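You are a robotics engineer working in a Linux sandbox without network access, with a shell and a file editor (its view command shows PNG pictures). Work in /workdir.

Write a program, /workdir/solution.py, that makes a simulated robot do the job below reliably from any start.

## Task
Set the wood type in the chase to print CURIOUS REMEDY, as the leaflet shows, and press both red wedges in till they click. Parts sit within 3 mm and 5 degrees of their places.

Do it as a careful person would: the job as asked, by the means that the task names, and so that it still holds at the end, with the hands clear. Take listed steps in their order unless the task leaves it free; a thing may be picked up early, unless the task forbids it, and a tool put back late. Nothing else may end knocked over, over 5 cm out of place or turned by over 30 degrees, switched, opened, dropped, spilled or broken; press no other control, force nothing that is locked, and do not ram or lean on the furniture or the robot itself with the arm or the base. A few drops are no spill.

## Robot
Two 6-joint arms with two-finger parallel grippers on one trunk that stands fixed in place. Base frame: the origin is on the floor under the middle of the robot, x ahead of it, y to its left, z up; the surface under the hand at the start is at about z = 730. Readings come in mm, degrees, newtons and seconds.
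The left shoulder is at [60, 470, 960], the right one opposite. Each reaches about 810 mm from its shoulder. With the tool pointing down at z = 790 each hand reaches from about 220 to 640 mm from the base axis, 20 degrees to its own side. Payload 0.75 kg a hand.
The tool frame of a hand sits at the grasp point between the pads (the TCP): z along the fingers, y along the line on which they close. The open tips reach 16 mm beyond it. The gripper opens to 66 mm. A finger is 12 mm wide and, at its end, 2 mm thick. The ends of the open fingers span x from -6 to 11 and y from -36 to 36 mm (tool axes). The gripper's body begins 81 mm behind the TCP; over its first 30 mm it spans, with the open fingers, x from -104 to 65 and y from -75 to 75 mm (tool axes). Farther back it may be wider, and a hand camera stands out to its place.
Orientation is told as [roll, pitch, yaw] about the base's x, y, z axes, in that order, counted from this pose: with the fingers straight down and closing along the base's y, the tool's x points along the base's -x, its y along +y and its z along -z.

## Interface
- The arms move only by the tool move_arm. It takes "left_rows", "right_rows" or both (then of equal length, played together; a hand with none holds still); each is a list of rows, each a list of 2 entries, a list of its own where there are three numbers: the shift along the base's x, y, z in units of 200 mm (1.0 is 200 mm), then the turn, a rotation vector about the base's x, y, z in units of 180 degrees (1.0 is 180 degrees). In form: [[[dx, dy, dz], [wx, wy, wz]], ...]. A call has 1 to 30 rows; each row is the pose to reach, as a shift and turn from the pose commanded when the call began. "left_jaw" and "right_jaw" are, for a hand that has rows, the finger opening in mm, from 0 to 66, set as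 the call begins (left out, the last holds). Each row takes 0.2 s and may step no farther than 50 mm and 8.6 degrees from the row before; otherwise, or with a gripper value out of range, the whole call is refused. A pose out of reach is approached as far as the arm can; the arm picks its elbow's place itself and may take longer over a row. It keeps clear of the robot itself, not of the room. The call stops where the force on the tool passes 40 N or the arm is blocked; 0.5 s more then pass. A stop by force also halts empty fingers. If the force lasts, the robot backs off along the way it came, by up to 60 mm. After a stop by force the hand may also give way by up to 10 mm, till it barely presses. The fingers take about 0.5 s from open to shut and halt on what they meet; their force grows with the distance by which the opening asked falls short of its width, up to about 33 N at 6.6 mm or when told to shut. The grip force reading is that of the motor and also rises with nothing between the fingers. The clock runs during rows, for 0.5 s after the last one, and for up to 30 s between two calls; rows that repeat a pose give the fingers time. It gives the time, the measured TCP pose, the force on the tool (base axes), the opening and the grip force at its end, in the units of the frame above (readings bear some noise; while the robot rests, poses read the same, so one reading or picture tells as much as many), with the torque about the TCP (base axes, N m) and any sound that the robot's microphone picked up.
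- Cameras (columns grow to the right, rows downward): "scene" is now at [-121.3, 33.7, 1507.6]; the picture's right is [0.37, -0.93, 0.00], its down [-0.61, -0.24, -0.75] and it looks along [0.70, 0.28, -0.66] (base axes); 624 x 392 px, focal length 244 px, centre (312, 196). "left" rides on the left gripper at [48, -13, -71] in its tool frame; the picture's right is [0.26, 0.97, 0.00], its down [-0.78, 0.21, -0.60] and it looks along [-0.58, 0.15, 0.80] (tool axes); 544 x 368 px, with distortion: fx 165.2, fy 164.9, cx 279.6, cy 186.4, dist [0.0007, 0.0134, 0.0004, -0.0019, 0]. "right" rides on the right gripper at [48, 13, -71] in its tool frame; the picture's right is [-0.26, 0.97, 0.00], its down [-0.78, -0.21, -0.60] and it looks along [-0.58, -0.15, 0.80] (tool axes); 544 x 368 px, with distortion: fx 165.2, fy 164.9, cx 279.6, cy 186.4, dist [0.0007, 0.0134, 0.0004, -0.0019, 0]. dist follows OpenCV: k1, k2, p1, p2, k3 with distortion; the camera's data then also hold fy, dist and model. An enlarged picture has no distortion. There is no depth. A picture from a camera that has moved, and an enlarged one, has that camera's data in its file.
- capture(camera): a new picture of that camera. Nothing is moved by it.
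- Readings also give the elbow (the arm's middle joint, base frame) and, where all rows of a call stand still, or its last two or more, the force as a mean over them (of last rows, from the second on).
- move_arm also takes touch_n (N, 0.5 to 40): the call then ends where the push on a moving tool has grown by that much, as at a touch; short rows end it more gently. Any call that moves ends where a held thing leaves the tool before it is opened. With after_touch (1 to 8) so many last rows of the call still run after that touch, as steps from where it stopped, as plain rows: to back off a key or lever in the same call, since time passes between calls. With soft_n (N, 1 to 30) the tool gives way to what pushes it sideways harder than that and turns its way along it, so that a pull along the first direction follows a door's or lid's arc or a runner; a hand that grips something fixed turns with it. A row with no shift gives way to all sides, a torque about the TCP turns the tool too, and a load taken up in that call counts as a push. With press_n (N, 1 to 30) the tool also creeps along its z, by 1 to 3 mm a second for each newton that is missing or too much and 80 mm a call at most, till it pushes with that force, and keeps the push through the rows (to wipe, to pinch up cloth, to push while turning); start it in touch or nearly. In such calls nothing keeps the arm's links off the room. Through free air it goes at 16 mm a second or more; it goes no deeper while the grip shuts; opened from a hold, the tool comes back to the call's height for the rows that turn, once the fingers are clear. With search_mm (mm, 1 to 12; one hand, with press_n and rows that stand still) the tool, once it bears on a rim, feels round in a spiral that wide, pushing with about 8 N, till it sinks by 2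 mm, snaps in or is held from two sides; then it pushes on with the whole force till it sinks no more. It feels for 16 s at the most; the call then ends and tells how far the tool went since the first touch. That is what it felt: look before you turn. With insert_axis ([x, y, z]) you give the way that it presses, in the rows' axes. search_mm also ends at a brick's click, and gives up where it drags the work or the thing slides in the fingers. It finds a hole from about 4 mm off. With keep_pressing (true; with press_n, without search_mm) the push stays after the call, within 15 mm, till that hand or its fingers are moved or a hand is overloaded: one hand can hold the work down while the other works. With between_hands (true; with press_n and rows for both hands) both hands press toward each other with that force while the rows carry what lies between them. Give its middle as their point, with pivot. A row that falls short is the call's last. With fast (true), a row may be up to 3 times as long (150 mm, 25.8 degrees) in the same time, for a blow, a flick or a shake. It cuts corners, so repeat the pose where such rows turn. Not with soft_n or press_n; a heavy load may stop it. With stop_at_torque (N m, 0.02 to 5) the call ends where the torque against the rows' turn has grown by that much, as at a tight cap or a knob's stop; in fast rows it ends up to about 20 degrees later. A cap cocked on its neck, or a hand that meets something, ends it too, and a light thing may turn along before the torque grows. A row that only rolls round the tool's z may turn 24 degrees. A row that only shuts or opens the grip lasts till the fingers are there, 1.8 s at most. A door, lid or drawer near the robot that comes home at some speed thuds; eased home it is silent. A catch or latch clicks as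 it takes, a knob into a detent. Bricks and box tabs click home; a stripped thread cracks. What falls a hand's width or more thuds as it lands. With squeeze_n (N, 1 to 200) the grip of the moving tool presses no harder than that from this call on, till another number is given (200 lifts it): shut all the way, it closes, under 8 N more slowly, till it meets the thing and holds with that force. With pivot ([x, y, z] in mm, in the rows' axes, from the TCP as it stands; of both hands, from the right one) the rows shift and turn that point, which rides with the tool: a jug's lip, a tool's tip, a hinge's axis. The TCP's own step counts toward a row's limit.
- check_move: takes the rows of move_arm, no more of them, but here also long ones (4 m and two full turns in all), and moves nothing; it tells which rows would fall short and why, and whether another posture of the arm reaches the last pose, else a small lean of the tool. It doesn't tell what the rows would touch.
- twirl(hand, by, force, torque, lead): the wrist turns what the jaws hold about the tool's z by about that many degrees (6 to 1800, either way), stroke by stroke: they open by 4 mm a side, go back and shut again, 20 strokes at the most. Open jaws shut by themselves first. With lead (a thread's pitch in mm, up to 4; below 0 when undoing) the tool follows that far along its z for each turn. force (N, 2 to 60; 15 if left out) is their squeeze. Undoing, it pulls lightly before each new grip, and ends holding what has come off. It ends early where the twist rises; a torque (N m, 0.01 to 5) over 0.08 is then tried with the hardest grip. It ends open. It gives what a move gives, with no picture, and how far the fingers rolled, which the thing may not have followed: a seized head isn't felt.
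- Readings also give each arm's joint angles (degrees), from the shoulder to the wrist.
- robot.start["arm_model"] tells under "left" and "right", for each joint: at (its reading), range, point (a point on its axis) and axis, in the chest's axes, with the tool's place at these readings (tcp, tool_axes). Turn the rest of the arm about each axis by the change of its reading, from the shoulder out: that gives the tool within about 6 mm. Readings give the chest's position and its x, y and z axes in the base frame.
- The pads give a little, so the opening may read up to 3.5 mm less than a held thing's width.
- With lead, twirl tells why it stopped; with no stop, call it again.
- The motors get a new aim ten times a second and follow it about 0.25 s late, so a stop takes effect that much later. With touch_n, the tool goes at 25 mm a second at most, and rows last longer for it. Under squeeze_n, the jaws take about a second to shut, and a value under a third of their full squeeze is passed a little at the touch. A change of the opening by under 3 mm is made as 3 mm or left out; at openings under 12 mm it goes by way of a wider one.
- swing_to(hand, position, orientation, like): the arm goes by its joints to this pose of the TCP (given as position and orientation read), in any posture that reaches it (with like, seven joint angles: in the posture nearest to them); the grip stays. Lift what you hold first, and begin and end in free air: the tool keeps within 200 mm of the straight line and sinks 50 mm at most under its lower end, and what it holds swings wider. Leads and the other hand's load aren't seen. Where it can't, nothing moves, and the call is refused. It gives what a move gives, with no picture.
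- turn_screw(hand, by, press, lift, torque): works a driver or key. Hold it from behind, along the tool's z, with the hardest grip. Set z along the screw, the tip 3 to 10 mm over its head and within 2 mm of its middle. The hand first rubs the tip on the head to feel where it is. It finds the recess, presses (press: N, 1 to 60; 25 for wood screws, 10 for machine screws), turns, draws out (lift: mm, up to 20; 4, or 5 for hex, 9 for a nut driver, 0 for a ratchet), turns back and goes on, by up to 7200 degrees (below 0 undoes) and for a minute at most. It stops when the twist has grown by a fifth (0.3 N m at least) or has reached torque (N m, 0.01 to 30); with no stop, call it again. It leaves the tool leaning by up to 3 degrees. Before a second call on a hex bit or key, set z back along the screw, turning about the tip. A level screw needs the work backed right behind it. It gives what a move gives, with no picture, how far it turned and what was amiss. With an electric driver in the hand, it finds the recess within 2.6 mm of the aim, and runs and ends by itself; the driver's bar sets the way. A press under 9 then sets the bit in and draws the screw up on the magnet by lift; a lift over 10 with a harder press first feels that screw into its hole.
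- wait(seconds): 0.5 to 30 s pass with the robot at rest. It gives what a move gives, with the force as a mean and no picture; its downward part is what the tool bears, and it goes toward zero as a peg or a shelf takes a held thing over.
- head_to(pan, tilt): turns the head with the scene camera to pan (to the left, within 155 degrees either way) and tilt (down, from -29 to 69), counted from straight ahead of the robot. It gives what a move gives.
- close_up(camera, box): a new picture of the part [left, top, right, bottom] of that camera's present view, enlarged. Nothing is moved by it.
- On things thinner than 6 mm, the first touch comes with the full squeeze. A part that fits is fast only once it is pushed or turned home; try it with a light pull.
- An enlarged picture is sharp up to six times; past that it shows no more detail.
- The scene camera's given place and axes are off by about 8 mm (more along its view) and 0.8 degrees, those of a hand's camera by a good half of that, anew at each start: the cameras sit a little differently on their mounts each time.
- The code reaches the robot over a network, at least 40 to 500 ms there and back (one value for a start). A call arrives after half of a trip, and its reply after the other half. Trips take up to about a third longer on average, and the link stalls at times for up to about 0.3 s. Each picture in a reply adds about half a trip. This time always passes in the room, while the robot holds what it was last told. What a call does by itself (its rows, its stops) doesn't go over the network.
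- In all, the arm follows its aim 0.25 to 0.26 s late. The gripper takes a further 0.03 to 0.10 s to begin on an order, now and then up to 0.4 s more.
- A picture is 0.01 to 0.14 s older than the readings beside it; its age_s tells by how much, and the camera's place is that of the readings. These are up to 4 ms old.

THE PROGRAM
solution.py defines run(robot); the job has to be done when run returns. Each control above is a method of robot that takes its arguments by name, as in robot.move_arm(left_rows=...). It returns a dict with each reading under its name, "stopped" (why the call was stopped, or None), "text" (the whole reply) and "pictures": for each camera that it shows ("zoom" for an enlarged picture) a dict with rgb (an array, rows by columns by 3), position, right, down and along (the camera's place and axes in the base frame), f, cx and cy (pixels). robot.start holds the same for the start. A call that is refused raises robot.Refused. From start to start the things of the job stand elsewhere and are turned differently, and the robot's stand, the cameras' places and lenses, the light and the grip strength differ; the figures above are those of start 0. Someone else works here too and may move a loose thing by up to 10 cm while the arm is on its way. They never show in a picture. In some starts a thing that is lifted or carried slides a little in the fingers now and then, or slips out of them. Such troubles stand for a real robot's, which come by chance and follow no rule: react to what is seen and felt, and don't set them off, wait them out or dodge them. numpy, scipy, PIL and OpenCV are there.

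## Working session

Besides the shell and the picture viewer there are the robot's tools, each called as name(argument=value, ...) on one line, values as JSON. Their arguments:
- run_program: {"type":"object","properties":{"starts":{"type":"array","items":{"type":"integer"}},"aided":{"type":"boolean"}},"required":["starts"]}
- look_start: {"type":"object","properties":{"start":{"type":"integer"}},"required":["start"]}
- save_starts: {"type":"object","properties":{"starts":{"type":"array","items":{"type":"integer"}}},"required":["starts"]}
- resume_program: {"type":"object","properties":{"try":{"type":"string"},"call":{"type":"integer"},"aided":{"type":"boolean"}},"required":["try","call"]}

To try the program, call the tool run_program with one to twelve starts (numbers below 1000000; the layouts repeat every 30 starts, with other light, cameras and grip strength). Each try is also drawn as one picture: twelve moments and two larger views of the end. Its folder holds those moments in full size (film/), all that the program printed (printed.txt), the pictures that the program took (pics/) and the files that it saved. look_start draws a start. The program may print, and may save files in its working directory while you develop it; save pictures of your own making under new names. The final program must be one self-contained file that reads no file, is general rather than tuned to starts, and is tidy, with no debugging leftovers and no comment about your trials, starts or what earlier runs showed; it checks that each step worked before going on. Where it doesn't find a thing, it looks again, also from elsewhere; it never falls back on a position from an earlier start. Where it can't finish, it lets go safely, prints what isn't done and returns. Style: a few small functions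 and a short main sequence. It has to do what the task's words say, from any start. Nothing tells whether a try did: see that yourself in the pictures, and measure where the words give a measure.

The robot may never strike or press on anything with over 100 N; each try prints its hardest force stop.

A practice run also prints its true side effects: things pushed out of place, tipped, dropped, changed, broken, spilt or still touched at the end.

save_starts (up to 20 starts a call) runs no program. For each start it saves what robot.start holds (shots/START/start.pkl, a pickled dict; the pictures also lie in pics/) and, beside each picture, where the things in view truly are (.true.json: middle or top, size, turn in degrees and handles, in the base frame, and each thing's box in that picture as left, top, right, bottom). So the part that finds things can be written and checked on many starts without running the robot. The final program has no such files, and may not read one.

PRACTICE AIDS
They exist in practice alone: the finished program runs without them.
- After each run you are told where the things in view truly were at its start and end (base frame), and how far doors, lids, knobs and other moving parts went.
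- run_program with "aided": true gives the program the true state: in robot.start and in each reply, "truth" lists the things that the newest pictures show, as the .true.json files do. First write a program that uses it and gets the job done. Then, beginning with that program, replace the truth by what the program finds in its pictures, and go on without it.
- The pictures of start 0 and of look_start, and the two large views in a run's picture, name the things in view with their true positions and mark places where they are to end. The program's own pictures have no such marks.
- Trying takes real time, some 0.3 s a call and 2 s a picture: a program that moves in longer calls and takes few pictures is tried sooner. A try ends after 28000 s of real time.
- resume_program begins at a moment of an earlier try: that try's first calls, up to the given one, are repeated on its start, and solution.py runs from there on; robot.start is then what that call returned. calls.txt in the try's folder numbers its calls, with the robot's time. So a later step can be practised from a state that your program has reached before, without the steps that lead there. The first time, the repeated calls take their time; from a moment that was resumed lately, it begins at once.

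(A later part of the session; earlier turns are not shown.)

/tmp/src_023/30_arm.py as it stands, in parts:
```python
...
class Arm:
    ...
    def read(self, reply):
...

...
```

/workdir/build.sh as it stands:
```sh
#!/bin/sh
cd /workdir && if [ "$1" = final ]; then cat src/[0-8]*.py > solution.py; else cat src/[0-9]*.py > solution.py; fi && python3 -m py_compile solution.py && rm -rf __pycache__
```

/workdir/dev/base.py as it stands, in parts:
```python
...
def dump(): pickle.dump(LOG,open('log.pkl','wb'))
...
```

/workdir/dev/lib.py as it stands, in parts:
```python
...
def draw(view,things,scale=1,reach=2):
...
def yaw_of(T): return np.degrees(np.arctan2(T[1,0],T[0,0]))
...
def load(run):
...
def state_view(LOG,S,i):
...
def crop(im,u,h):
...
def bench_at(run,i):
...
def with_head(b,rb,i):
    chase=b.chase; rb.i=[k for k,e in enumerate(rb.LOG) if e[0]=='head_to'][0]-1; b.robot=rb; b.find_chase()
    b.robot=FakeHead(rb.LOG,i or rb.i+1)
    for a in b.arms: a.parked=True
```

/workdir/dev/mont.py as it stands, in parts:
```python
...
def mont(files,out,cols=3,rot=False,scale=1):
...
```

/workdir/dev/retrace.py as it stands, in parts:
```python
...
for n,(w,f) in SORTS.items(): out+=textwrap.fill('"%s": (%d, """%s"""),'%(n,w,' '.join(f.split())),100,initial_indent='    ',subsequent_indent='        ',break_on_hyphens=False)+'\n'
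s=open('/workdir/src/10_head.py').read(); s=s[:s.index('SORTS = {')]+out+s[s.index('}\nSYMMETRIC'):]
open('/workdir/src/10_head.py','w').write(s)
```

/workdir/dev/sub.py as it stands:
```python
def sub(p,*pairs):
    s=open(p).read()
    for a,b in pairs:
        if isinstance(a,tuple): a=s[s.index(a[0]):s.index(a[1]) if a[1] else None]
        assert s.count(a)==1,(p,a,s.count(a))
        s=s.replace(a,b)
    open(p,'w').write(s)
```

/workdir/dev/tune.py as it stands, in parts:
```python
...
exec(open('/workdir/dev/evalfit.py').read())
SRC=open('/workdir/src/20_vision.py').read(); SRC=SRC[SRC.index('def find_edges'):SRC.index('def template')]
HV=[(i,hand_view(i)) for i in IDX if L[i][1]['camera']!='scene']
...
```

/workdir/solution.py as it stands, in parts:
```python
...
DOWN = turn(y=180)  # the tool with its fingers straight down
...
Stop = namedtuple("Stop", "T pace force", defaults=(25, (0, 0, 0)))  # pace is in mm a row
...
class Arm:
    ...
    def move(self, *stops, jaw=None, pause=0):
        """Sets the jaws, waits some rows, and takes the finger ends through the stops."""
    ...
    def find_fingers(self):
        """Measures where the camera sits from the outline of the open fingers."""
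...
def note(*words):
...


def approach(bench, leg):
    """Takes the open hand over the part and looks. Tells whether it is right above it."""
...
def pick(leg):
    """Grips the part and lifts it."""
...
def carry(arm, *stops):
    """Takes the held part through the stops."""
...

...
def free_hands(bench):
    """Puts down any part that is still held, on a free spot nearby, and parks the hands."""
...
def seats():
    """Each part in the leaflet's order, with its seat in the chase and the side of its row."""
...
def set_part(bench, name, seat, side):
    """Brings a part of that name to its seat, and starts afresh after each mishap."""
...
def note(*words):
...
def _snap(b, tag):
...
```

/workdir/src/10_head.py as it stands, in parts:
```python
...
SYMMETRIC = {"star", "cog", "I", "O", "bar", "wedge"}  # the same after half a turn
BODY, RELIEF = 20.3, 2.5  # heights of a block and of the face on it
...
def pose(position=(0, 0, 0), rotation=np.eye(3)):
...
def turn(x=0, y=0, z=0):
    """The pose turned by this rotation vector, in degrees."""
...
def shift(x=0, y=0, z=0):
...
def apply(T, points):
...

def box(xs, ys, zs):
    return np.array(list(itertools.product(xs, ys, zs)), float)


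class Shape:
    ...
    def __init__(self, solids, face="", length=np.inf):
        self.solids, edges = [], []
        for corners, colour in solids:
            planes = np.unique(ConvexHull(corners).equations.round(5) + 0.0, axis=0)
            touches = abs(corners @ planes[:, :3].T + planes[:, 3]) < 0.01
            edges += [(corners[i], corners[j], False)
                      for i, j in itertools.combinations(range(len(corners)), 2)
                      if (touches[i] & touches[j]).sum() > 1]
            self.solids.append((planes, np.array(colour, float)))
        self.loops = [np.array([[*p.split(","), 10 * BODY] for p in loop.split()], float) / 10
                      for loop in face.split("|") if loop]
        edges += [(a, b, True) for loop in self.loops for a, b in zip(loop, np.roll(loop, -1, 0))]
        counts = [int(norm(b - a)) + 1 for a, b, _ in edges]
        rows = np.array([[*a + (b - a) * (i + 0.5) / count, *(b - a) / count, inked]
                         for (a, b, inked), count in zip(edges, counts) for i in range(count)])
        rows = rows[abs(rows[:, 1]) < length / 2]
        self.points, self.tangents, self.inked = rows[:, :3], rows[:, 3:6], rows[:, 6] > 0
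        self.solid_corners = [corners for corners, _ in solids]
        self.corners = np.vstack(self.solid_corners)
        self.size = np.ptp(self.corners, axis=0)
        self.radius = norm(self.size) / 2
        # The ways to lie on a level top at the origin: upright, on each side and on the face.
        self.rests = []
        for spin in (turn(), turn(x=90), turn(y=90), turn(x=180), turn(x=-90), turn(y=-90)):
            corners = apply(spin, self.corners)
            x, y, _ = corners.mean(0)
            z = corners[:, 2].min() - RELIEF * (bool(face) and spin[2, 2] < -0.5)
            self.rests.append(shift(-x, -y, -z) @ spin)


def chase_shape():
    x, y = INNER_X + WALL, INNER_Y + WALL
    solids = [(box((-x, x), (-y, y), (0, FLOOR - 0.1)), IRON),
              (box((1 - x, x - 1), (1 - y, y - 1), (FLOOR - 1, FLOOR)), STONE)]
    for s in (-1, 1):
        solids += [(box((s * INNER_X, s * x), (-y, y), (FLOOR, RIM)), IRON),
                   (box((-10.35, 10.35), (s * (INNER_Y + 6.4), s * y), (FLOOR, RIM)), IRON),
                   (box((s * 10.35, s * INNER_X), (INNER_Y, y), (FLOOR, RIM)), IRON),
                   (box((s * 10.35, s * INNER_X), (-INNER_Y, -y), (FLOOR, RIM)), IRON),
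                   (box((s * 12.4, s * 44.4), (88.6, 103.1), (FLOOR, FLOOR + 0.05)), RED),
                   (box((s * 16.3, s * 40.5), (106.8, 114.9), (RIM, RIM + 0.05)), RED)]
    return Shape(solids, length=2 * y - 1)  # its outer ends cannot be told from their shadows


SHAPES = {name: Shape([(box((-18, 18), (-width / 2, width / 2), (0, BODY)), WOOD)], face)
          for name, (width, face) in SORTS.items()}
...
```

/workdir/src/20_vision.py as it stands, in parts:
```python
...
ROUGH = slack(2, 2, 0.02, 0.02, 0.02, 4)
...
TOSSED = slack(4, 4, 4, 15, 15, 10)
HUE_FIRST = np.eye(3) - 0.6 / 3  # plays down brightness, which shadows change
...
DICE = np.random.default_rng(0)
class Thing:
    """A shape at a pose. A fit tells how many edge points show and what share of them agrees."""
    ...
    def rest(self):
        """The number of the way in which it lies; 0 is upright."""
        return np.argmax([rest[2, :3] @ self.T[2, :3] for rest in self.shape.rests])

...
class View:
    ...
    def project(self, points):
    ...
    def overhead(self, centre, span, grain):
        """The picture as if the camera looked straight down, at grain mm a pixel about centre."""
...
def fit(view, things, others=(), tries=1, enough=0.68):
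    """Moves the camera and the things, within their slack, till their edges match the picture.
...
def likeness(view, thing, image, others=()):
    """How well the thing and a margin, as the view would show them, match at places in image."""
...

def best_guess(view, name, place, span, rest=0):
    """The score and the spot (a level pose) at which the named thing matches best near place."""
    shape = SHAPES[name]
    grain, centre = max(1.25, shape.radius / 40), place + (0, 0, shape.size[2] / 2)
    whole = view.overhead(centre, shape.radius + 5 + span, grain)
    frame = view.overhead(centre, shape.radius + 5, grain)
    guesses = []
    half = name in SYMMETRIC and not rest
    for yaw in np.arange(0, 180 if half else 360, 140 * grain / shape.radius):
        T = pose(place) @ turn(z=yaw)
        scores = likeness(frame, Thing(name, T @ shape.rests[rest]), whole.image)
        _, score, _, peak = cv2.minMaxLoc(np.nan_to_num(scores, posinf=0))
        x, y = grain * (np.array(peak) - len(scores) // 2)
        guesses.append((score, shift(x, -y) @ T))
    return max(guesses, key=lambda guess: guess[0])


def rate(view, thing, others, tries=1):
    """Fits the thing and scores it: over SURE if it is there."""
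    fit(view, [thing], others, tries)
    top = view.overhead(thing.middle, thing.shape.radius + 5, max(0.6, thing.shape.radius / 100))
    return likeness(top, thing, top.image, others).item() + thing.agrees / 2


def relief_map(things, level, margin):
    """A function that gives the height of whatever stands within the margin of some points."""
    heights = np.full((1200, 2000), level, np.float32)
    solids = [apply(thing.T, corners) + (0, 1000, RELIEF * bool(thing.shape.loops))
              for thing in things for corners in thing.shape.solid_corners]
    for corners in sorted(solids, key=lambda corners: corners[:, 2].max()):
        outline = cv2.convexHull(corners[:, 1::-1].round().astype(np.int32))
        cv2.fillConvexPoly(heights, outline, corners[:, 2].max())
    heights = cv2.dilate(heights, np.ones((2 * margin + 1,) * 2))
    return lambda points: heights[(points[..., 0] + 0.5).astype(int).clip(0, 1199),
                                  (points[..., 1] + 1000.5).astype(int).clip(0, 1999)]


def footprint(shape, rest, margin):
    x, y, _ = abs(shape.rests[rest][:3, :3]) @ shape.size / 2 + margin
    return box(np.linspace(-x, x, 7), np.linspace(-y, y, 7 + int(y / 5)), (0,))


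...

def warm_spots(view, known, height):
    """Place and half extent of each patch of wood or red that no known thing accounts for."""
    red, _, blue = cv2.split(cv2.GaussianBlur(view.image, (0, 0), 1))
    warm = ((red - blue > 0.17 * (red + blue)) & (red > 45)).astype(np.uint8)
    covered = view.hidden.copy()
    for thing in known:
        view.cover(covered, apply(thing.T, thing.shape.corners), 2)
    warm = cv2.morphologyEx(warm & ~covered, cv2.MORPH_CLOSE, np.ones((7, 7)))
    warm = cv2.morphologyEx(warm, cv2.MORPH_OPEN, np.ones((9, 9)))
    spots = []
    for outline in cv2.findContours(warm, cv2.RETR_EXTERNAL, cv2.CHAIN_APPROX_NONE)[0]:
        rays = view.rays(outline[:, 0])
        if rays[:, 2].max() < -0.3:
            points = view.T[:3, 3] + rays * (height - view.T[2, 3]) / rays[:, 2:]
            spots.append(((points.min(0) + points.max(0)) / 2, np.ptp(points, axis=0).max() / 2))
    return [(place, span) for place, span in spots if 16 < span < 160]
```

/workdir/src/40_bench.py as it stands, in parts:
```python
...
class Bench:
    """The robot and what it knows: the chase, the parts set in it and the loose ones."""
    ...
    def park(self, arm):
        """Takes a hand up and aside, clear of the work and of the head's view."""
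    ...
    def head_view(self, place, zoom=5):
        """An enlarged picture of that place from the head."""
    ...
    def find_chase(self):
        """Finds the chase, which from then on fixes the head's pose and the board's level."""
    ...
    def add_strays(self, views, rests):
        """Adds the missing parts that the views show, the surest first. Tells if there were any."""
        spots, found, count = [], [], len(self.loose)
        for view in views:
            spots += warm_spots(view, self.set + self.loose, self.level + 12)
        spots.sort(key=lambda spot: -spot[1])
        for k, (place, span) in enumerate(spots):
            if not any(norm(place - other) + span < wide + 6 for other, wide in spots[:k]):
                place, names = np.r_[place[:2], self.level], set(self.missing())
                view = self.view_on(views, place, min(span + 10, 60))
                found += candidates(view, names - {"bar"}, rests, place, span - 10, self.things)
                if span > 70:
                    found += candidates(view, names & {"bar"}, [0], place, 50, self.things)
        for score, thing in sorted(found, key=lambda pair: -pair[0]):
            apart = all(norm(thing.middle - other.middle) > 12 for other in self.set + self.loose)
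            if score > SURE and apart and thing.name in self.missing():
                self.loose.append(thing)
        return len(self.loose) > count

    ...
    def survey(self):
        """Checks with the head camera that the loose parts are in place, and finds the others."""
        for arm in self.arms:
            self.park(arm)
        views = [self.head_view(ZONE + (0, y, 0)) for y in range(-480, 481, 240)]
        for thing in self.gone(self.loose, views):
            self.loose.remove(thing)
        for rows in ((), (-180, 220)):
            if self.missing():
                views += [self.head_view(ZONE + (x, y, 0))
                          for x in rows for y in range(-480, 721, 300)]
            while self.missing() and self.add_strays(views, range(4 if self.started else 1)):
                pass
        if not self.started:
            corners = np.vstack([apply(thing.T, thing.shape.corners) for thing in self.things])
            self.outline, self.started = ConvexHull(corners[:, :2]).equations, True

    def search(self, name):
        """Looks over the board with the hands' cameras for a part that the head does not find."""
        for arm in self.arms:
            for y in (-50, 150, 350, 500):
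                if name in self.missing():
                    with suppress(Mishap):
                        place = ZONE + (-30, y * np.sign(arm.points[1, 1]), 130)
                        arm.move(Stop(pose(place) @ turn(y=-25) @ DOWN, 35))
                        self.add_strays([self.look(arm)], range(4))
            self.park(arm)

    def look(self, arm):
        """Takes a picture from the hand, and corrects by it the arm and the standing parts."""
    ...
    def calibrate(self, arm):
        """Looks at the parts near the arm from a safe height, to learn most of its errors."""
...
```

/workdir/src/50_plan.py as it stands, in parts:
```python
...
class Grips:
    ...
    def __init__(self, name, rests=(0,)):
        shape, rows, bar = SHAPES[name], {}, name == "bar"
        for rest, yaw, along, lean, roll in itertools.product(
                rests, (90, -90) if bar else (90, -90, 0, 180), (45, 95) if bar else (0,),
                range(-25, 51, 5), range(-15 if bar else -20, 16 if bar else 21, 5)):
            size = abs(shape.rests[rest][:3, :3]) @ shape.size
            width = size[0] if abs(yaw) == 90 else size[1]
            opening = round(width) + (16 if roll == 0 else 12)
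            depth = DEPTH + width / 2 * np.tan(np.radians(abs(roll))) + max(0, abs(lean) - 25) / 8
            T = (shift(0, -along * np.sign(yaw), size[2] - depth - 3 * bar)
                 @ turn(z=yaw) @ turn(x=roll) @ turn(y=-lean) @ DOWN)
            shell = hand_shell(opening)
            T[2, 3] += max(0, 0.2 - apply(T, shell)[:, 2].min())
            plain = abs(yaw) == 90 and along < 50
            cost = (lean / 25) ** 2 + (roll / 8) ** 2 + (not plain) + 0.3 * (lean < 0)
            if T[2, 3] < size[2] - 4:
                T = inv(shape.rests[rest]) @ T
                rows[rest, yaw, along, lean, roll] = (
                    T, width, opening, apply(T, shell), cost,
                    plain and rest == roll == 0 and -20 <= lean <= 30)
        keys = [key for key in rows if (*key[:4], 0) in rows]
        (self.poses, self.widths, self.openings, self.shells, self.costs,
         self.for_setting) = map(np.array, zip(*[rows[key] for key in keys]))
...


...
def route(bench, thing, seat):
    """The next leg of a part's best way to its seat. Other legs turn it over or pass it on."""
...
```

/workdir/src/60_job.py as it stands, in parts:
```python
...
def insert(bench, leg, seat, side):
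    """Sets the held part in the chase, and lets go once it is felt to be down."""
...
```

```bash
cd /workdir && cat > /tmp/a.py <<'E'
exec(open('/workdir/dev/lib.py').read())
ims=[]
for run,i,p in (('runs/025_start45',231,(460,235,760)),('runs/025_start52',47,(530,150,760))):
    rb,b=bench_at(run,i); with_head(b,rb,i)
    view=b.head_view(np.array(p)); im=cv2.resize(view.image.clip(0,255).astype('u1')[:,:,::-1],None,fx=3,fy=3,interpolation=cv2.INTER_CUBIC)
    ims.append(crop(im,view.project(np.array(p))*3,250))
    print(im.shape,view.f)
    LOG,S=load(run)
    k=[j for j in S if j>i][1]; v,th=state_view(LOG,S,k); ims.append(v.image.clip(0,255).astype('u1')[:,:,::-1]); print(k)
mont(ims,'/tmp/o.png',2)
E
python3 /tmp/a.py; sed -n '/LEG star/,/LEG C/p' runs/025_start53/notes.txt | grep -v 'gone?'| cut -c1-140; sed -n '/ 7[0-9] LEG R/,+14p' runs/025_start45/notes.txt | grep -v 'gone?'| cut -c1-140
```

```text
(1170, 1875, 3) 1171.5
255
(1170, 1875, 3) 1358.5
70
  73 LEG star left 1.14 [588.8 393.3 740.6] -> [509.7 123.9 746.5] [-0.  -0.2 -1. ]
  75 find star 89 0.94
  76 down [-0.3  0.7 -0.3  0.   0.2  0.2]
  77 lifted 34.90 [ 0.  -0.7 -0.3 -0.  -0.   0. ]
  79 grip [-0.   0.2 -0.4 -1.1  0.  -0.1] 0.79
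  80 near [ 5.4  6.7 28.5 -0.1 -5.1 -0.2]
  81 home [ 1.3 -0.9  0.7 -0.5  0.1  0.6]
  83 left [-0.2 -0.   1.1 -0.2 -0.3  0. ] 0.80 True
  83 LEG C left 4.28 [515.5  42.5 740.6] -> [509.4 146.9 746.5] [ 0.  -0.5 -0.9]
```

View /tmp/o.png

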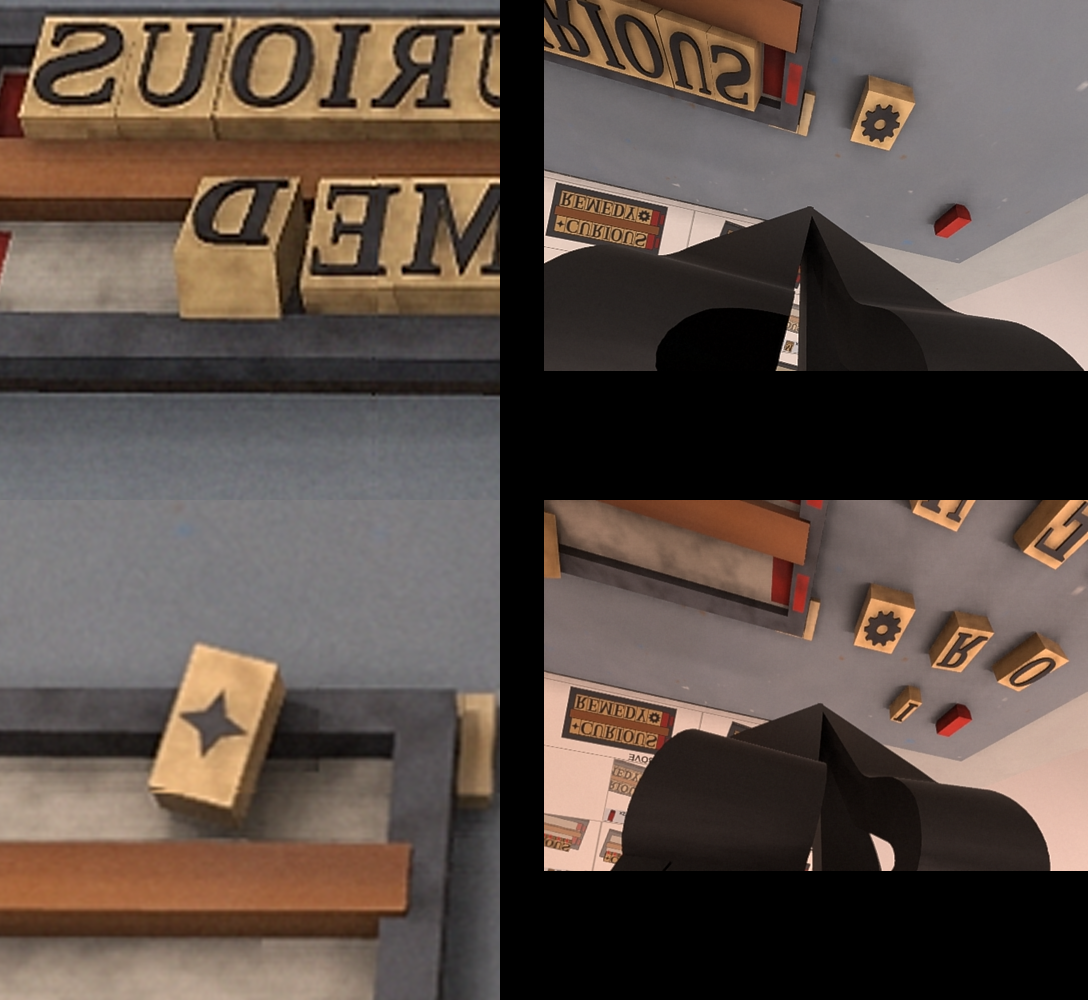

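```bash
cd /workdir && cp -r src /tmp/src_025 && cat > /tmp/e.py <<'E'
import sys; sys.path.insert(0,'/workdir/dev')
from sub import sub
sub('src/10_head.py',
(('        # The ways to lie on a level top','def chase_shape'),
'''        self.surface = self.points + np.outer(self.inked, (0, 0, RELIEF))

    def lying(self, spin):
        """The pose in which, so turned, it touches a level top with its middle over the origin."""
        x, y, _ = apply(spin, self.corners).mean(0)
        return shift(-x, -y, -apply(spin, self.surface)[:, 2].min()) @ spin


'''),
('''def box(xs, ys, zs):''','''# The ways to lie level: upright, on two sides, on the face and on the other two sides.
RESTS = [turn(), turn(x=90), turn(y=90), turn(x=180), turn(x=-90), turn(y=-90)]


def box(xs, ys, zs):'''))
sub('src/20_vision.py',
('for rest in self.shape.rests])','for rest in RESTS])'),
(('def best_guess(','def rate('),
'''def best_guess(view, name, place, span, spin=RESTS[0]):
    """The score and the pose at which the named thing, tilted by spin, matches best near place."""
    shape = SHAPES[name]
    grain, centre = max(1.25, shape.radius / 40), place + (0, 0, shape.size[2] / 2)
    whole = view.overhead(centre, shape.radius + 5 + span, grain)
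    frame = view.overhead(centre, shape.radius + 5, grain)
    guesses, lying = [], shape.lying(spin)
    half = name in SYMMETRIC and spin is RESTS[0]
    for yaw in np.arange(0, 180 if half else 360, 140 * grain / shape.radius):
        T = pose(place) @ turn(z=yaw) @ lying
        scores = likeness(frame, Thing(name, T), whole.image)
        _, score, _, peak = cv2.minMaxLoc(np.nan_to_num(scores, posinf=0))
        x, y = grain * (np.array(peak) - len(scores) // 2)
        guesses.append((score, shift(x, -y) @ T))
    return max(guesses, key=lambda guess: guess[0])


'''),
('''    heights = cv2.dilate(heights, np.ones((2 * margin + 1,) * 2))
''','''    heights = (cv2.dilate if margin > 0 else cv2.erode)(heights, np.ones((2 * abs(margin) + 1,) * 2))
'''),
(('def footprint(','def warm_spots('),
'''def resting(thing, eye, height):
    """The lowest pose along the line of sight at which the thing is clear of what is under it."""
    sight, points = eye - thing.middle, apply(thing.T, thing.shape.surface)
    steps = np.outer(np.arange(-20, 60, 0.5), sight / sight[2])
    points = points + steps[:, None]
    return pose(steps[(points[..., 2] > height(points) - 0.3).all(1).argmax()]) @ thing.T


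def candidates(view, names, spins, place, span, others):
    """Named things that might lie near place, on the board or on the others, with their scores."""
    guesses = sorted(((*best_guess(view, name, place, span, spin), name)
                      for name in names for spin in spins), key=lambda guess: -guess[0])
    height, eye = relief_map(others, place[2], -2), view.T[:3, 3]
    for _, T, name in guesses[:3 + len(spins) // 4]:
        for flip in (0,) if name in SYMMETRIC else (0, 180):
            thing = Thing(name, T @ turn(z=flip), ROUGH)
            rested = resting(thing, eye, height)
            if rested[2, 3] > T[2, 3] + 1 or abs(T[2, :3]).max() < 0.9999:
                thing.T, thing.slack = rested, TOSSED
                fit(view, [thing], others, 4)
                thing.T = resting(thing, eye, height)
            yield rate(view, thing, others), thing


'''))
E
python3 /tmp/e.py; grep -n "rests\|footprint" src/*.py; cat > /tmp/a.py <<'E'
exec(open('/workdir/dev/lib.py').read())
ims=[]
for run,i,name in (('runs/025_start45',231,'D'),('runs/025_start52',47,'star')):
    rb,b=bench_at(run,i); b.loose=[t for t in b.loose if t.name!=name]; with_head(b,rb,i)
    view=b.head_view(b.chase.middle)
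    spots=warm_spots(view,b.set+b.loose,b.level+12); print(spots)
    place,span=min(spots,key=lambda s:norm(s[0]-b.chase.middle)); place=np.r_[place[:2],b.level]
    for spins in (RESTS[:4],[pose(rotation=R) for R in Rotation.random(60,DICE).as_matrix()]):
        t0=time.time(); c=sorted(candidates(view,[name],spins,place,span-10,b.things),key=lambda p:-p[0]); print(time.time()-t0)
        for s,t in c[:6]: print(round(s,2),round(t.agrees,2),t.middle-b.chase.T[:3,3],t.T[:3,2],yaw_of(t.T))
    im=draw(view,[c[0][1]],3); ims.append(crop(im,view.project(c[0][1].middle)*3,200))
mont(ims,'/tmp/o.png',2)
E
python3 /tmp/a.py
```

```text
src/40_bench.py:77:    def add_strays(self, views, rests):
src/40_bench.py:87:                found += candidates(view, names - {"bar"}, rests, place, span - 10, self.things)
src/50_plan.py:11:    def __init__(self, name, rests=(0,)):
src/50_plan.py:14:                rests, (90, -90) if bar else (90, -90, 0, 180), (45, 95) if bar else (0,),
src/50_plan.py:16:            size = abs(shape.rests[rest][:3, :3]) @ shape.size
src/50_plan.py:27:                T = inv(shape.rests[rest]) @ T
src/50_plan.py:76:    outline = footprint(thing.shape, rest, 8)
src/50_plan.py:81:                yield T @ thing.shape.rests[rest]
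src/50_plan.py:86:    rests = (0, 1, 3) if thing.rest == 3 else {0, thing.rest}
src/50_plan.py:87:    grips, height = Grips(thing.name, rests), relief_map(bench.besides(thing), bench.level, 4)
src/50_plan.py:93:        spots = [T for rest in rests for T in free_spots(bench, thing, rest, height)]
src/50_plan.py:96:        for _ in range(1 + len(rests)):
[(array([422.95, 291.14, 752.56]), np.float64(16.716938609665277)), (array([429.7 ,  73.46, 752.56]), np.float64(16.270809784035805)), (array([498.44,  93.38, 752.56]), np.float64(52.47086122198817)), (array([523.8 , 358.28, 752.56]), np.float64(26.93197117204221)), (array([724.52,  85.59, 752.56]), np.float64(62.681637181139216))]
3.9413254261016846
0.8 0.43 [ 17.73 -95.75  26.84] [ 0.02 -1.   -0.06] -178.86189012561368
0.77 0.38 [ 15.84 -96.3   28.96] [ 0.01 -1.   -0.03] 0.8262550833767072
0.77 0.36 [ 19.19 -94.13  27.92] [-0.   -0.03 -1.  ] 178.30381789773466
0.74 0.32 [  5.98 -99.89  33.69] [-0.04 -0.99  0.1 ] 135.9444343535965
0.69 0.33 [  1.92 -98.91  34.04] [-0.01 -1.    0.05] -113.04268352743985
0.65 0.36 [  9.08 -74.25  39.28] [ 0.03 -0.03  1.  ] -178.62007992166997
49.05325484275818
0.92 0.51 [ 19.56 -99.96  37.96] [-0.11 -0.99  0.05] -9.826126571861469
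0.84 0.42 [ 17.89 -99.87  38.04] [-0.12 -0.99  0.03] 171.47129038933645
0.84 0.53 [ 15.54 -98.91  35.17] [-0.11 -0.99  0.05] 176.17811592079127
0.83 0.51 [ 14.65 -98.98  36.13] [-0.11 -0.99  0.05] -4.099033052473567
0.8 0.45 [ 17.54 -95.6   27.3 ] [ 0.02 -1.   -0.08] -179.00298080189663
0.8 0.45 [ 15.49 -95.91  29.34] [ 0.02 -1.   -0.07] -178.7645021925373
[(array([423.67, 290.22, 753.46]), np.float64(16.971599842428333)), (array([428.98,  72.78, 753.46]), np.float64(16.222512845749723)), (array([446.07,   8.3 , 753.46]), np.float64(25.587738636926076)), (array([446.51, 358.01, 753.46]), np.float64(25.522193110101625)), (array([493.17,  90.83, 753.46]), np.float64(17.59189991449921)), (array([523.82,   7.81, 753.46]), np.float64(26.420504223738476)), (array([524.13, 358.2 , 753.46]), np.float64(26.371258566478673)), (array([539.57, 123.34, 753.46]), np.float64(28.86934664526973)), (array([601.4 ,   7.94, 753.46]), np.float64(27.396729165825718)), (array([601.74, 424.44, 753.46]), np.float64(26.76369672514761))]
2.1272127628326416
0.8 0.36 [ 33.1  -62.25  25.53] [-0.21 -0.03  0.98] 167.43193191894
0.73 0.32 [ 33.38 -61.93  24.34] [-0.2  -0.98 -0.08] -12.544510760832164
0.66 0.47 [ 35.65 -63.18  27.59] [-0.05  0.09 -0.99] 171.1332499611992
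0.59 0.34 [ 36.25 -63.95  26.2 ] [-0.12 -0.98 -0.13] 98.80063190210745
24.58780288696289
0.98 0.62 [ 38.39 -62.68  24.11] [-0.44  0.02  0.9 ] -17.39015954362648
0.97 0.58 [ 38.11 -62.66  24.28] [-0.26 -0.96 -0.1 ] -17.64928390752499
0.97 0.6 [ 38.44 -60.89  25.25] [-0.5  -0.17  0.85] -17.507879149068447
0.95 0.55 [ 38.02 -62.6   24.17] [ 0.42 -0.02 -0.91] -17.030533848014674
0.91 0.58 [ 38.59 -62.55  23.77] [-0.25 -0.96 -0.1 ] 162.90609767911195
0.88 0.52 [ 37.58 -62.77  24.98] [ 0.44 -0.03 -0.9 ] 162.68352687448223
```

```bash
cd /workdir && python3 - <<'E'
import sys; sys.path.insert(0,'/workdir/dev')
from sub import sub
sub('dev/lib.py',("b.robot=rb; b.find_chase()\n","b.robot=rb; b.find_chase()\n    b.head.T=chase.T@inv(b.chase.T)@b.head.T; b.chase=chase\n"))
E
python3 /tmp/a.py
```

```text
[(array([419.17, 322.88, 752.87]), np.float64(16.792523025987805)), (array([430.72, 105.24, 752.87]), np.float64(16.576622251117783)), (array([457.23, 241.99, 752.87]), np.float64(16.61243968195464)), (array([725.41, 123.73, 752.87]), np.float64(62.801272081165976))]
3.6581945419311523
1.01 0.72 [-26.23  20.76  18.26] [0.3  0.01 0.96] 0.4588063258524826
0.61 0.18 [-44.01  16.03  30.31] [ 0.2  -0.06 -0.98] 179.98855972834576
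0.58 0.13 [-44.    15.89  30.37] [ 0.2  -0.04 -0.98] -0.42191298895090823
0.57 0.07 [-59.65   6.45  39.98] [-0.86 -0.5  -0.11] -59.5822953079717
0.52 0.07 [-59.14   6.96  41.55] [-0.84 -0.54 -0.06] 122.79234863877096
0.2 0.2 [-45.83  14.29  41.12] [-0.66 -0.75  0.04] 151.9811532256393
27.30735492706299
1.05 0.76 [-29.1   19.82  21.62] [0.31 0.01 0.95] 0.7784531173817588
0.87 0.51 [-50.79  13.32  36.15] [-0.8  -0.02 -0.6 ] -176.96958570148257
0.84 0.62 [-33.84  18.32  25.14] [0.45 0.04 0.89] 0.9608503963662559
0.83 0.4 [-49.49  13.63  35.12] [-0.79 -0.04 -0.61] -0.11247680912406918
0.79 0.38 [-47.81  19.75  32.42] [-0.8  -0.01 -0.6 ] 88.22578215330284
0.75 0.3 [-60.57   8.71  40.15] [-0.94 -0.23 -0.25] 105.14470885630227
[(array([419.5 , 324.48, 753.71]), np.float64(17.07822990314577)), (array([433.09, 106.58, 753.71]), np.float64(17.615287512078226)), (array([537.53,  97.43, 753.71]), np.float64(16.849817358128576)), (array([539.57, 160.38, 753.71]), np.float64(28.792654430233654))]
2.3348264694213867
0.78 0.34 [ 34.3  -61.65  25.93] [-0.2  -0.03  0.98] 169.73037797863617
0.71 0.47 [ 37.84 -62.21  26.7 ] [-0.14 -0.99 -0.09] -7.652884293321887
0.66 0.46 [ 37.62 -62.22  26.91] [-0.03  0.09 -1.  ] 172.20582597110297
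0.6 0.36 [ 37.72 -63.09  26.27] [-0.11 -0.99 -0.13] 99.27627889275105
28.99765110015869
0.97 0.68 [ 40.14 -62.06  24.48] [-0.49  0.01  0.87] -16.84108924128806
0.97 0.74 [ 39.06 -61.9   24.88] [-0.23 -0.97 -0.11] -16.014646120169058
0.97 0.59 [ 39.86 -61.77  24.1 ] [-0.44  0.01  0.9 ] -16.08263404262947
0.97 0.81 [ 38.83 -61.99  25.03] [ 0.44  0.   -0.9 ] 164.27525732243276
0.96 0.56 [ 38.7  -61.9   25.14] [ 0.42 -0.02 -0.91] -15.806097573971364
0.9 0.58 [ 40.01 -61.64  23.77] [-0.23 -0.97 -0.1 ] 164.32278813759922
```

View /tmp/o.png

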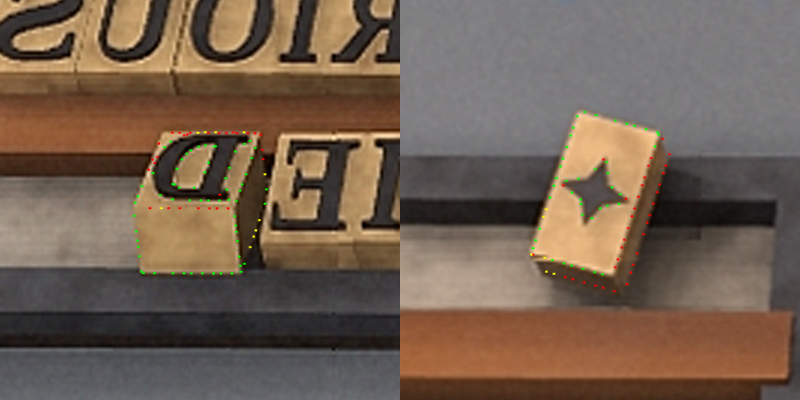

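```bash
cd /workdir && cat > /tmp/a.py <<'E'
exec(open('/workdir/dev/lib.py').read())
ims=[]
_mt=cv2.matchTemplate; last=[]
def mt(a,b,m,mask): last[:]=[a,b,mask]; return _mt(a,b,m,mask=mask)
cv2.matchTemplate=mt
def vis(h): 
    l=h@inv(HUE_FIRST); return (np.exp(l)-20).clip(0,255).astype('u1')[:,:,::-1]
run,i,name=('runs/025_start52',47,'star')
rb,b=bench_at(run,i); b.loose=[t for t in b.loose if t.name!=name]; with_head(b,rb,i)
view=b.head_view(b.chase.middle)
for R in (turn(y=-27)@turn(z=-16),turn(y=-27)@turn(z=-16)@turn(x=180)):
    t=Thing(name,pose(b.chase.T[:3,3]+(39,-62,24.5))@R@shift(z=-10.15),TOSSED)
    print(rate(view,t,b.things,3),t.agrees,t.shown,t.T[:3,2])
    a,d,m=last; 
    for x in (vis(a),vis(d)*(0.5+0.5*m[...,None])): ims.append(cv2.resize(x.astype('u1'),(360,360),interpolation=cv2.INTER_NEAREST))
    im=draw(view,[t],5); ims.append(crop(im,view.project(t.middle)*5,180))
mont(ims,'/tmp/o.png',3)
E
python3 /tmp/a.py
```

```text
0.9946400165557862 0.6125 80 [-0.45  0.01  0.9 ]
0.8849873194154703 0.6792452830188679 53 [ 0.45 -0.   -0.89]
```

View /tmp/o.png

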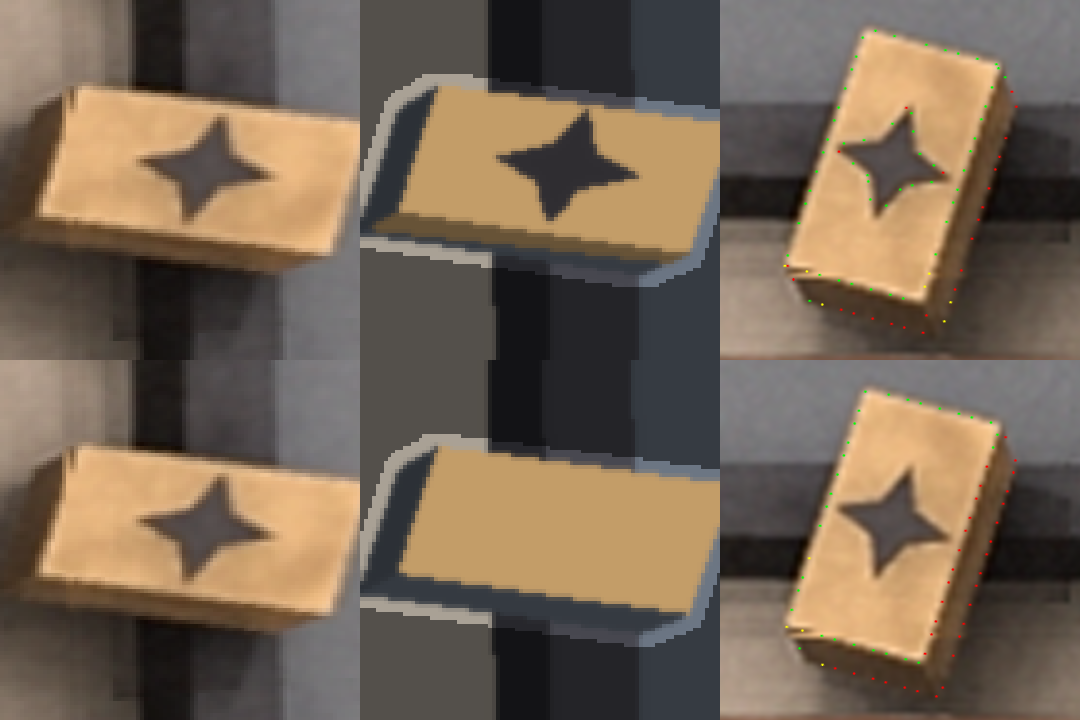

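```bash
cd /workdir && python3 - <<'E'
import pickle
LOG,S=pickle.load(open('runs/024_start12/log.pkl','rb'))
for e in LOG[-12:]:
    if 'truth' in e[2] and e[2]['truth']: 
        print(e[0],[t for t in e[2]['truth'] if ' i ' in str(t)][:1])
print([t for t in LOG[0][2]['truth']][:3])
E
cat > /tmp/e.py <<'E'
import sys; sys.path.insert(0,'/workdir/dev')
from sub import sub
sub('src/50_plan.py',
('size = abs(shape.rests[rest][:3, :3]) @ shape.size','size = abs(RESTS[rest][:3, :3]) @ shape.size'),
('T = inv(shape.rests[rest]) @ T','T = inv(lying[rest]) @ T'),
('''        shape, rows, bar = SHAPES[name], {}, name == "bar"
''','''        shape, rows, bar = SHAPES[name], {}, name == "bar"
        lying = [shape.lying(spin) for spin in RESTS]
'''),
('''    outline = footprint(thing.shape, rest, 8)
''','''    x, y, _ = abs(RESTS[rest][:3, :3]) @ thing.shape.size / 2 + 8
    outline = box(np.linspace(-x, x, 7), np.linspace(-y, y, 7 + int(y / 5)), (0,))
    lying = thing.shape.lying(RESTS[rest])
'''),
('yield T @ thing.shape.rests[rest]','yield T @ lying'))
sub('src/40_bench.py',
('def add_strays(self, views, rests):','def add_strays(self, views, spins):'),
('names - {"bar"}, rests, place','names - {"bar"}, spins, place'),
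('names & {"bar"}, [0], place','names & {"bar"}, RESTS[:1], place'),
('range(4 if self.started else 1)','RESTS[:4 if self.started else 1]'),
('[self.look(arm)], range(4))','[self.look(arm)], RESTS[:4])'),
('@ turn(y=-25) @ DOWN, 35))','@ turn(y=-25) @ DOWN, 35), jaw=66)'))
E
python3 /tmp/e.py; cat > dev/scatter.py <<'E'

# ================================================================ practice test: collect pictures of dropped parts
def _run(robot):
    bench = Bench(robot)
    for arm in bench.arms:
        bench.park(arm); arm.find_fingers()
    bench.find_chase(); bench.survey()
    arm = bench.arms[0]; bench.calibrate(arm)
    rng = np.random.default_rng(int(1000 * abs(bench.chase.T[1, 3])))
    S = list(seats()); set_part(bench, 'bar', bench.chase.T @ S[0][1], 1)
    things = [t for t in bench.loose if t.T[1, 3] > 200 or t.name in 'CUM' and t.T[1, 3] > 0]
    rng.shuffle(things); dropped = []
    places = [(s * 28 + rng.normal(0, 7), y + rng.uniform(-5, 5)) for s in (1, -1) for y in (-85, -28, 28, 85)]
    for thing in things:
        if not places: break
        try:
            leg = route(bench, thing, bench.chase.T @ S[4][1])
            if not leg.last: continue
            approach(bench, leg); pick(leg)
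            T = bench.chase.T @ shift(*places.pop(), rng.uniform(33, 46)) @ turn(z=rng.normal(0, 12)) @ inv(bench.chase.T @ S[4][1]) @ leg.goal
            T = pose(T[:3, 3], T[:3, :3]) @ turn(*rng.normal(0, 6, 2))
            carry(arm, Stop(shift(z=15) @ T), Stop(T)); arm.move(Stop(arm.T), jaw=62, pause=3); arm.held = None
            bench.loose.remove(thing); dropped.append((thing.name, T))
            arm.move(Stop(shift(z=25) @ arm.T))
            note('dropped', thing.name, T[:3, 3])
        except Mishap as m:
            note('MISHAP', m); free_hands(bench); bench.survey()
    for name, T in dropped:
        with suppress(Mishap):
            arm.move(Stop(pose((*T[:2, 3], bench.level + 75)) @ turn(z=-90 * np.sign(T[1, 1])) @ turn(y=-5) @ DOWN), jaw=52); bench.look(arm)
    bench.park(arm); bench.head_view(bench.chase.middle); _snap(bench, 'head')
    robot.capture(camera='scene')
    pickle.dump((dropped, bench.head.T), open('dropped.pkl', 'wb'))
E
./build.sh && cat dev/scatter.py >> solution.py && python3 -m py_compile solution.py; rm -rf __pycache__
```

```text
close_up [{'name': 'letter i block', 'centre': [602.0, 447.0, 748.0], 'size': [14.0, 36.0, 23.0], 'yaw': -178.0, 'tilt': 90, 'foot_top_z': [741.0, 755.0]}]
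move_arm [{'name': 'letter i block', 'centre': [602.0, 447.0, 748.0], 'size': [14.0, 36.0, 23.0], 'yaw': -178.0, 'tilt': 90, 'foot_top_z': [741.0, 755.0]}]
move_arm [{'name': 'letter i block', 'centre': [602.0, 447.0, 748.0], 'size': [14.0, 36.0, 23.0], 'yaw': -178.0, 'tilt': 90, 'foot_top_z': [741.0, 755.0]}]
close_up [{'name': 'letter i block', 'centre': [602.0, 447.0, 748.0], 'size': [14.0, 36.0, 23.0], 'yaw': -178.0, 'tilt': 90, 'foot_top_z': [741.0, 755.0]}]
move_arm [{'name': 'letter i block', 'centre': [602.0, 447.0, 748.0], 'size': [14.0, 36.0, 23.0], 'yaw': -178.0, 'tilt': 90, 'foot_top_z': [741.0, 755.0]}]
move_arm [{'name': 'letter i block', 'centre': [602.0, 447.0, 748.0], 'size': [14.0, 36.0, 23.0], 'yaw': -178.0, 'tilt': 90, 'foot_top_z': [741.0, 755.0]}]
move_arm [{'name': 'letter i block', 'centre': [602.0, 447.0, 748.0], 'size': [14.0, 36.0, 23.0], 'yaw': 147.0, 'tilt': 90, 'foot_top_z': [741.0, 755.0]}]
move_arm [{'name': 'letter i block', 'centre': [602.0, 447.0, 748.0], 'size': [14.0, 36.0, 23.0], 'yaw': -178.0, 'tilt': 90, 'foot_top_z': [741.0, 755.0]}]
move_arm [{'name': 'letter i block', 'centre': [602.0, 447.0, 748.0], 'size': [14.0, 36.0, 23.0], 'yaw': -178.0, 'tilt': 90, 'foot_top_z': [741.0, 755.0]}]
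move_arm [{'name': 'letter i block', 'centre': [602.0, 447.0, 748.0], 'size': [14.0, 36.0, 23.0], 'yaw': -178.0, 'tilt': 90, 'foot_top_z': [741.0, 755.0]}]
close_up [{'name': 'letter i block', 'centre': [602.0, 447.0, 748.0], 'size': [14.0, 36.0, 23.0], 'yaw': -178.0, 'tilt': 90, 'foot_top_z': [741.0, 755.0]}]
close_up [{'name': 'letter i block', 'centre': [602.0, 447.0, 748.0], 'size': [14.0, 36.0, 23.0], 'yaw': -178.0, 'tilt': 90, 'foot_top_z': [741.0, 755.0]}]
[{'name': 'spacing bar', 'centre': [625.0, 195.0, 747.0], 'size': [220.0, 20.0, 12.0], 'yaw': -89.0, 'tilt': 0, 'foot_top_z': [741.0, 753.0]}, {'name': 'star type block', 'centre': [606.0, 365.0, 753.0], 'size': [20.0, 36.0, 23.0], 'yaw': 85.0, 'tilt': 0, 'foot_top_z': [741.0, 764.0]}, {'name': 'letter c block', 'centre': [528.0, 15.0, 753.0], 'size': [26.0, 36.0, 23.0], 'yaw': -88.0, 'tilt': 0, 'foot_top_z': [741.0, 764.0]}]
```

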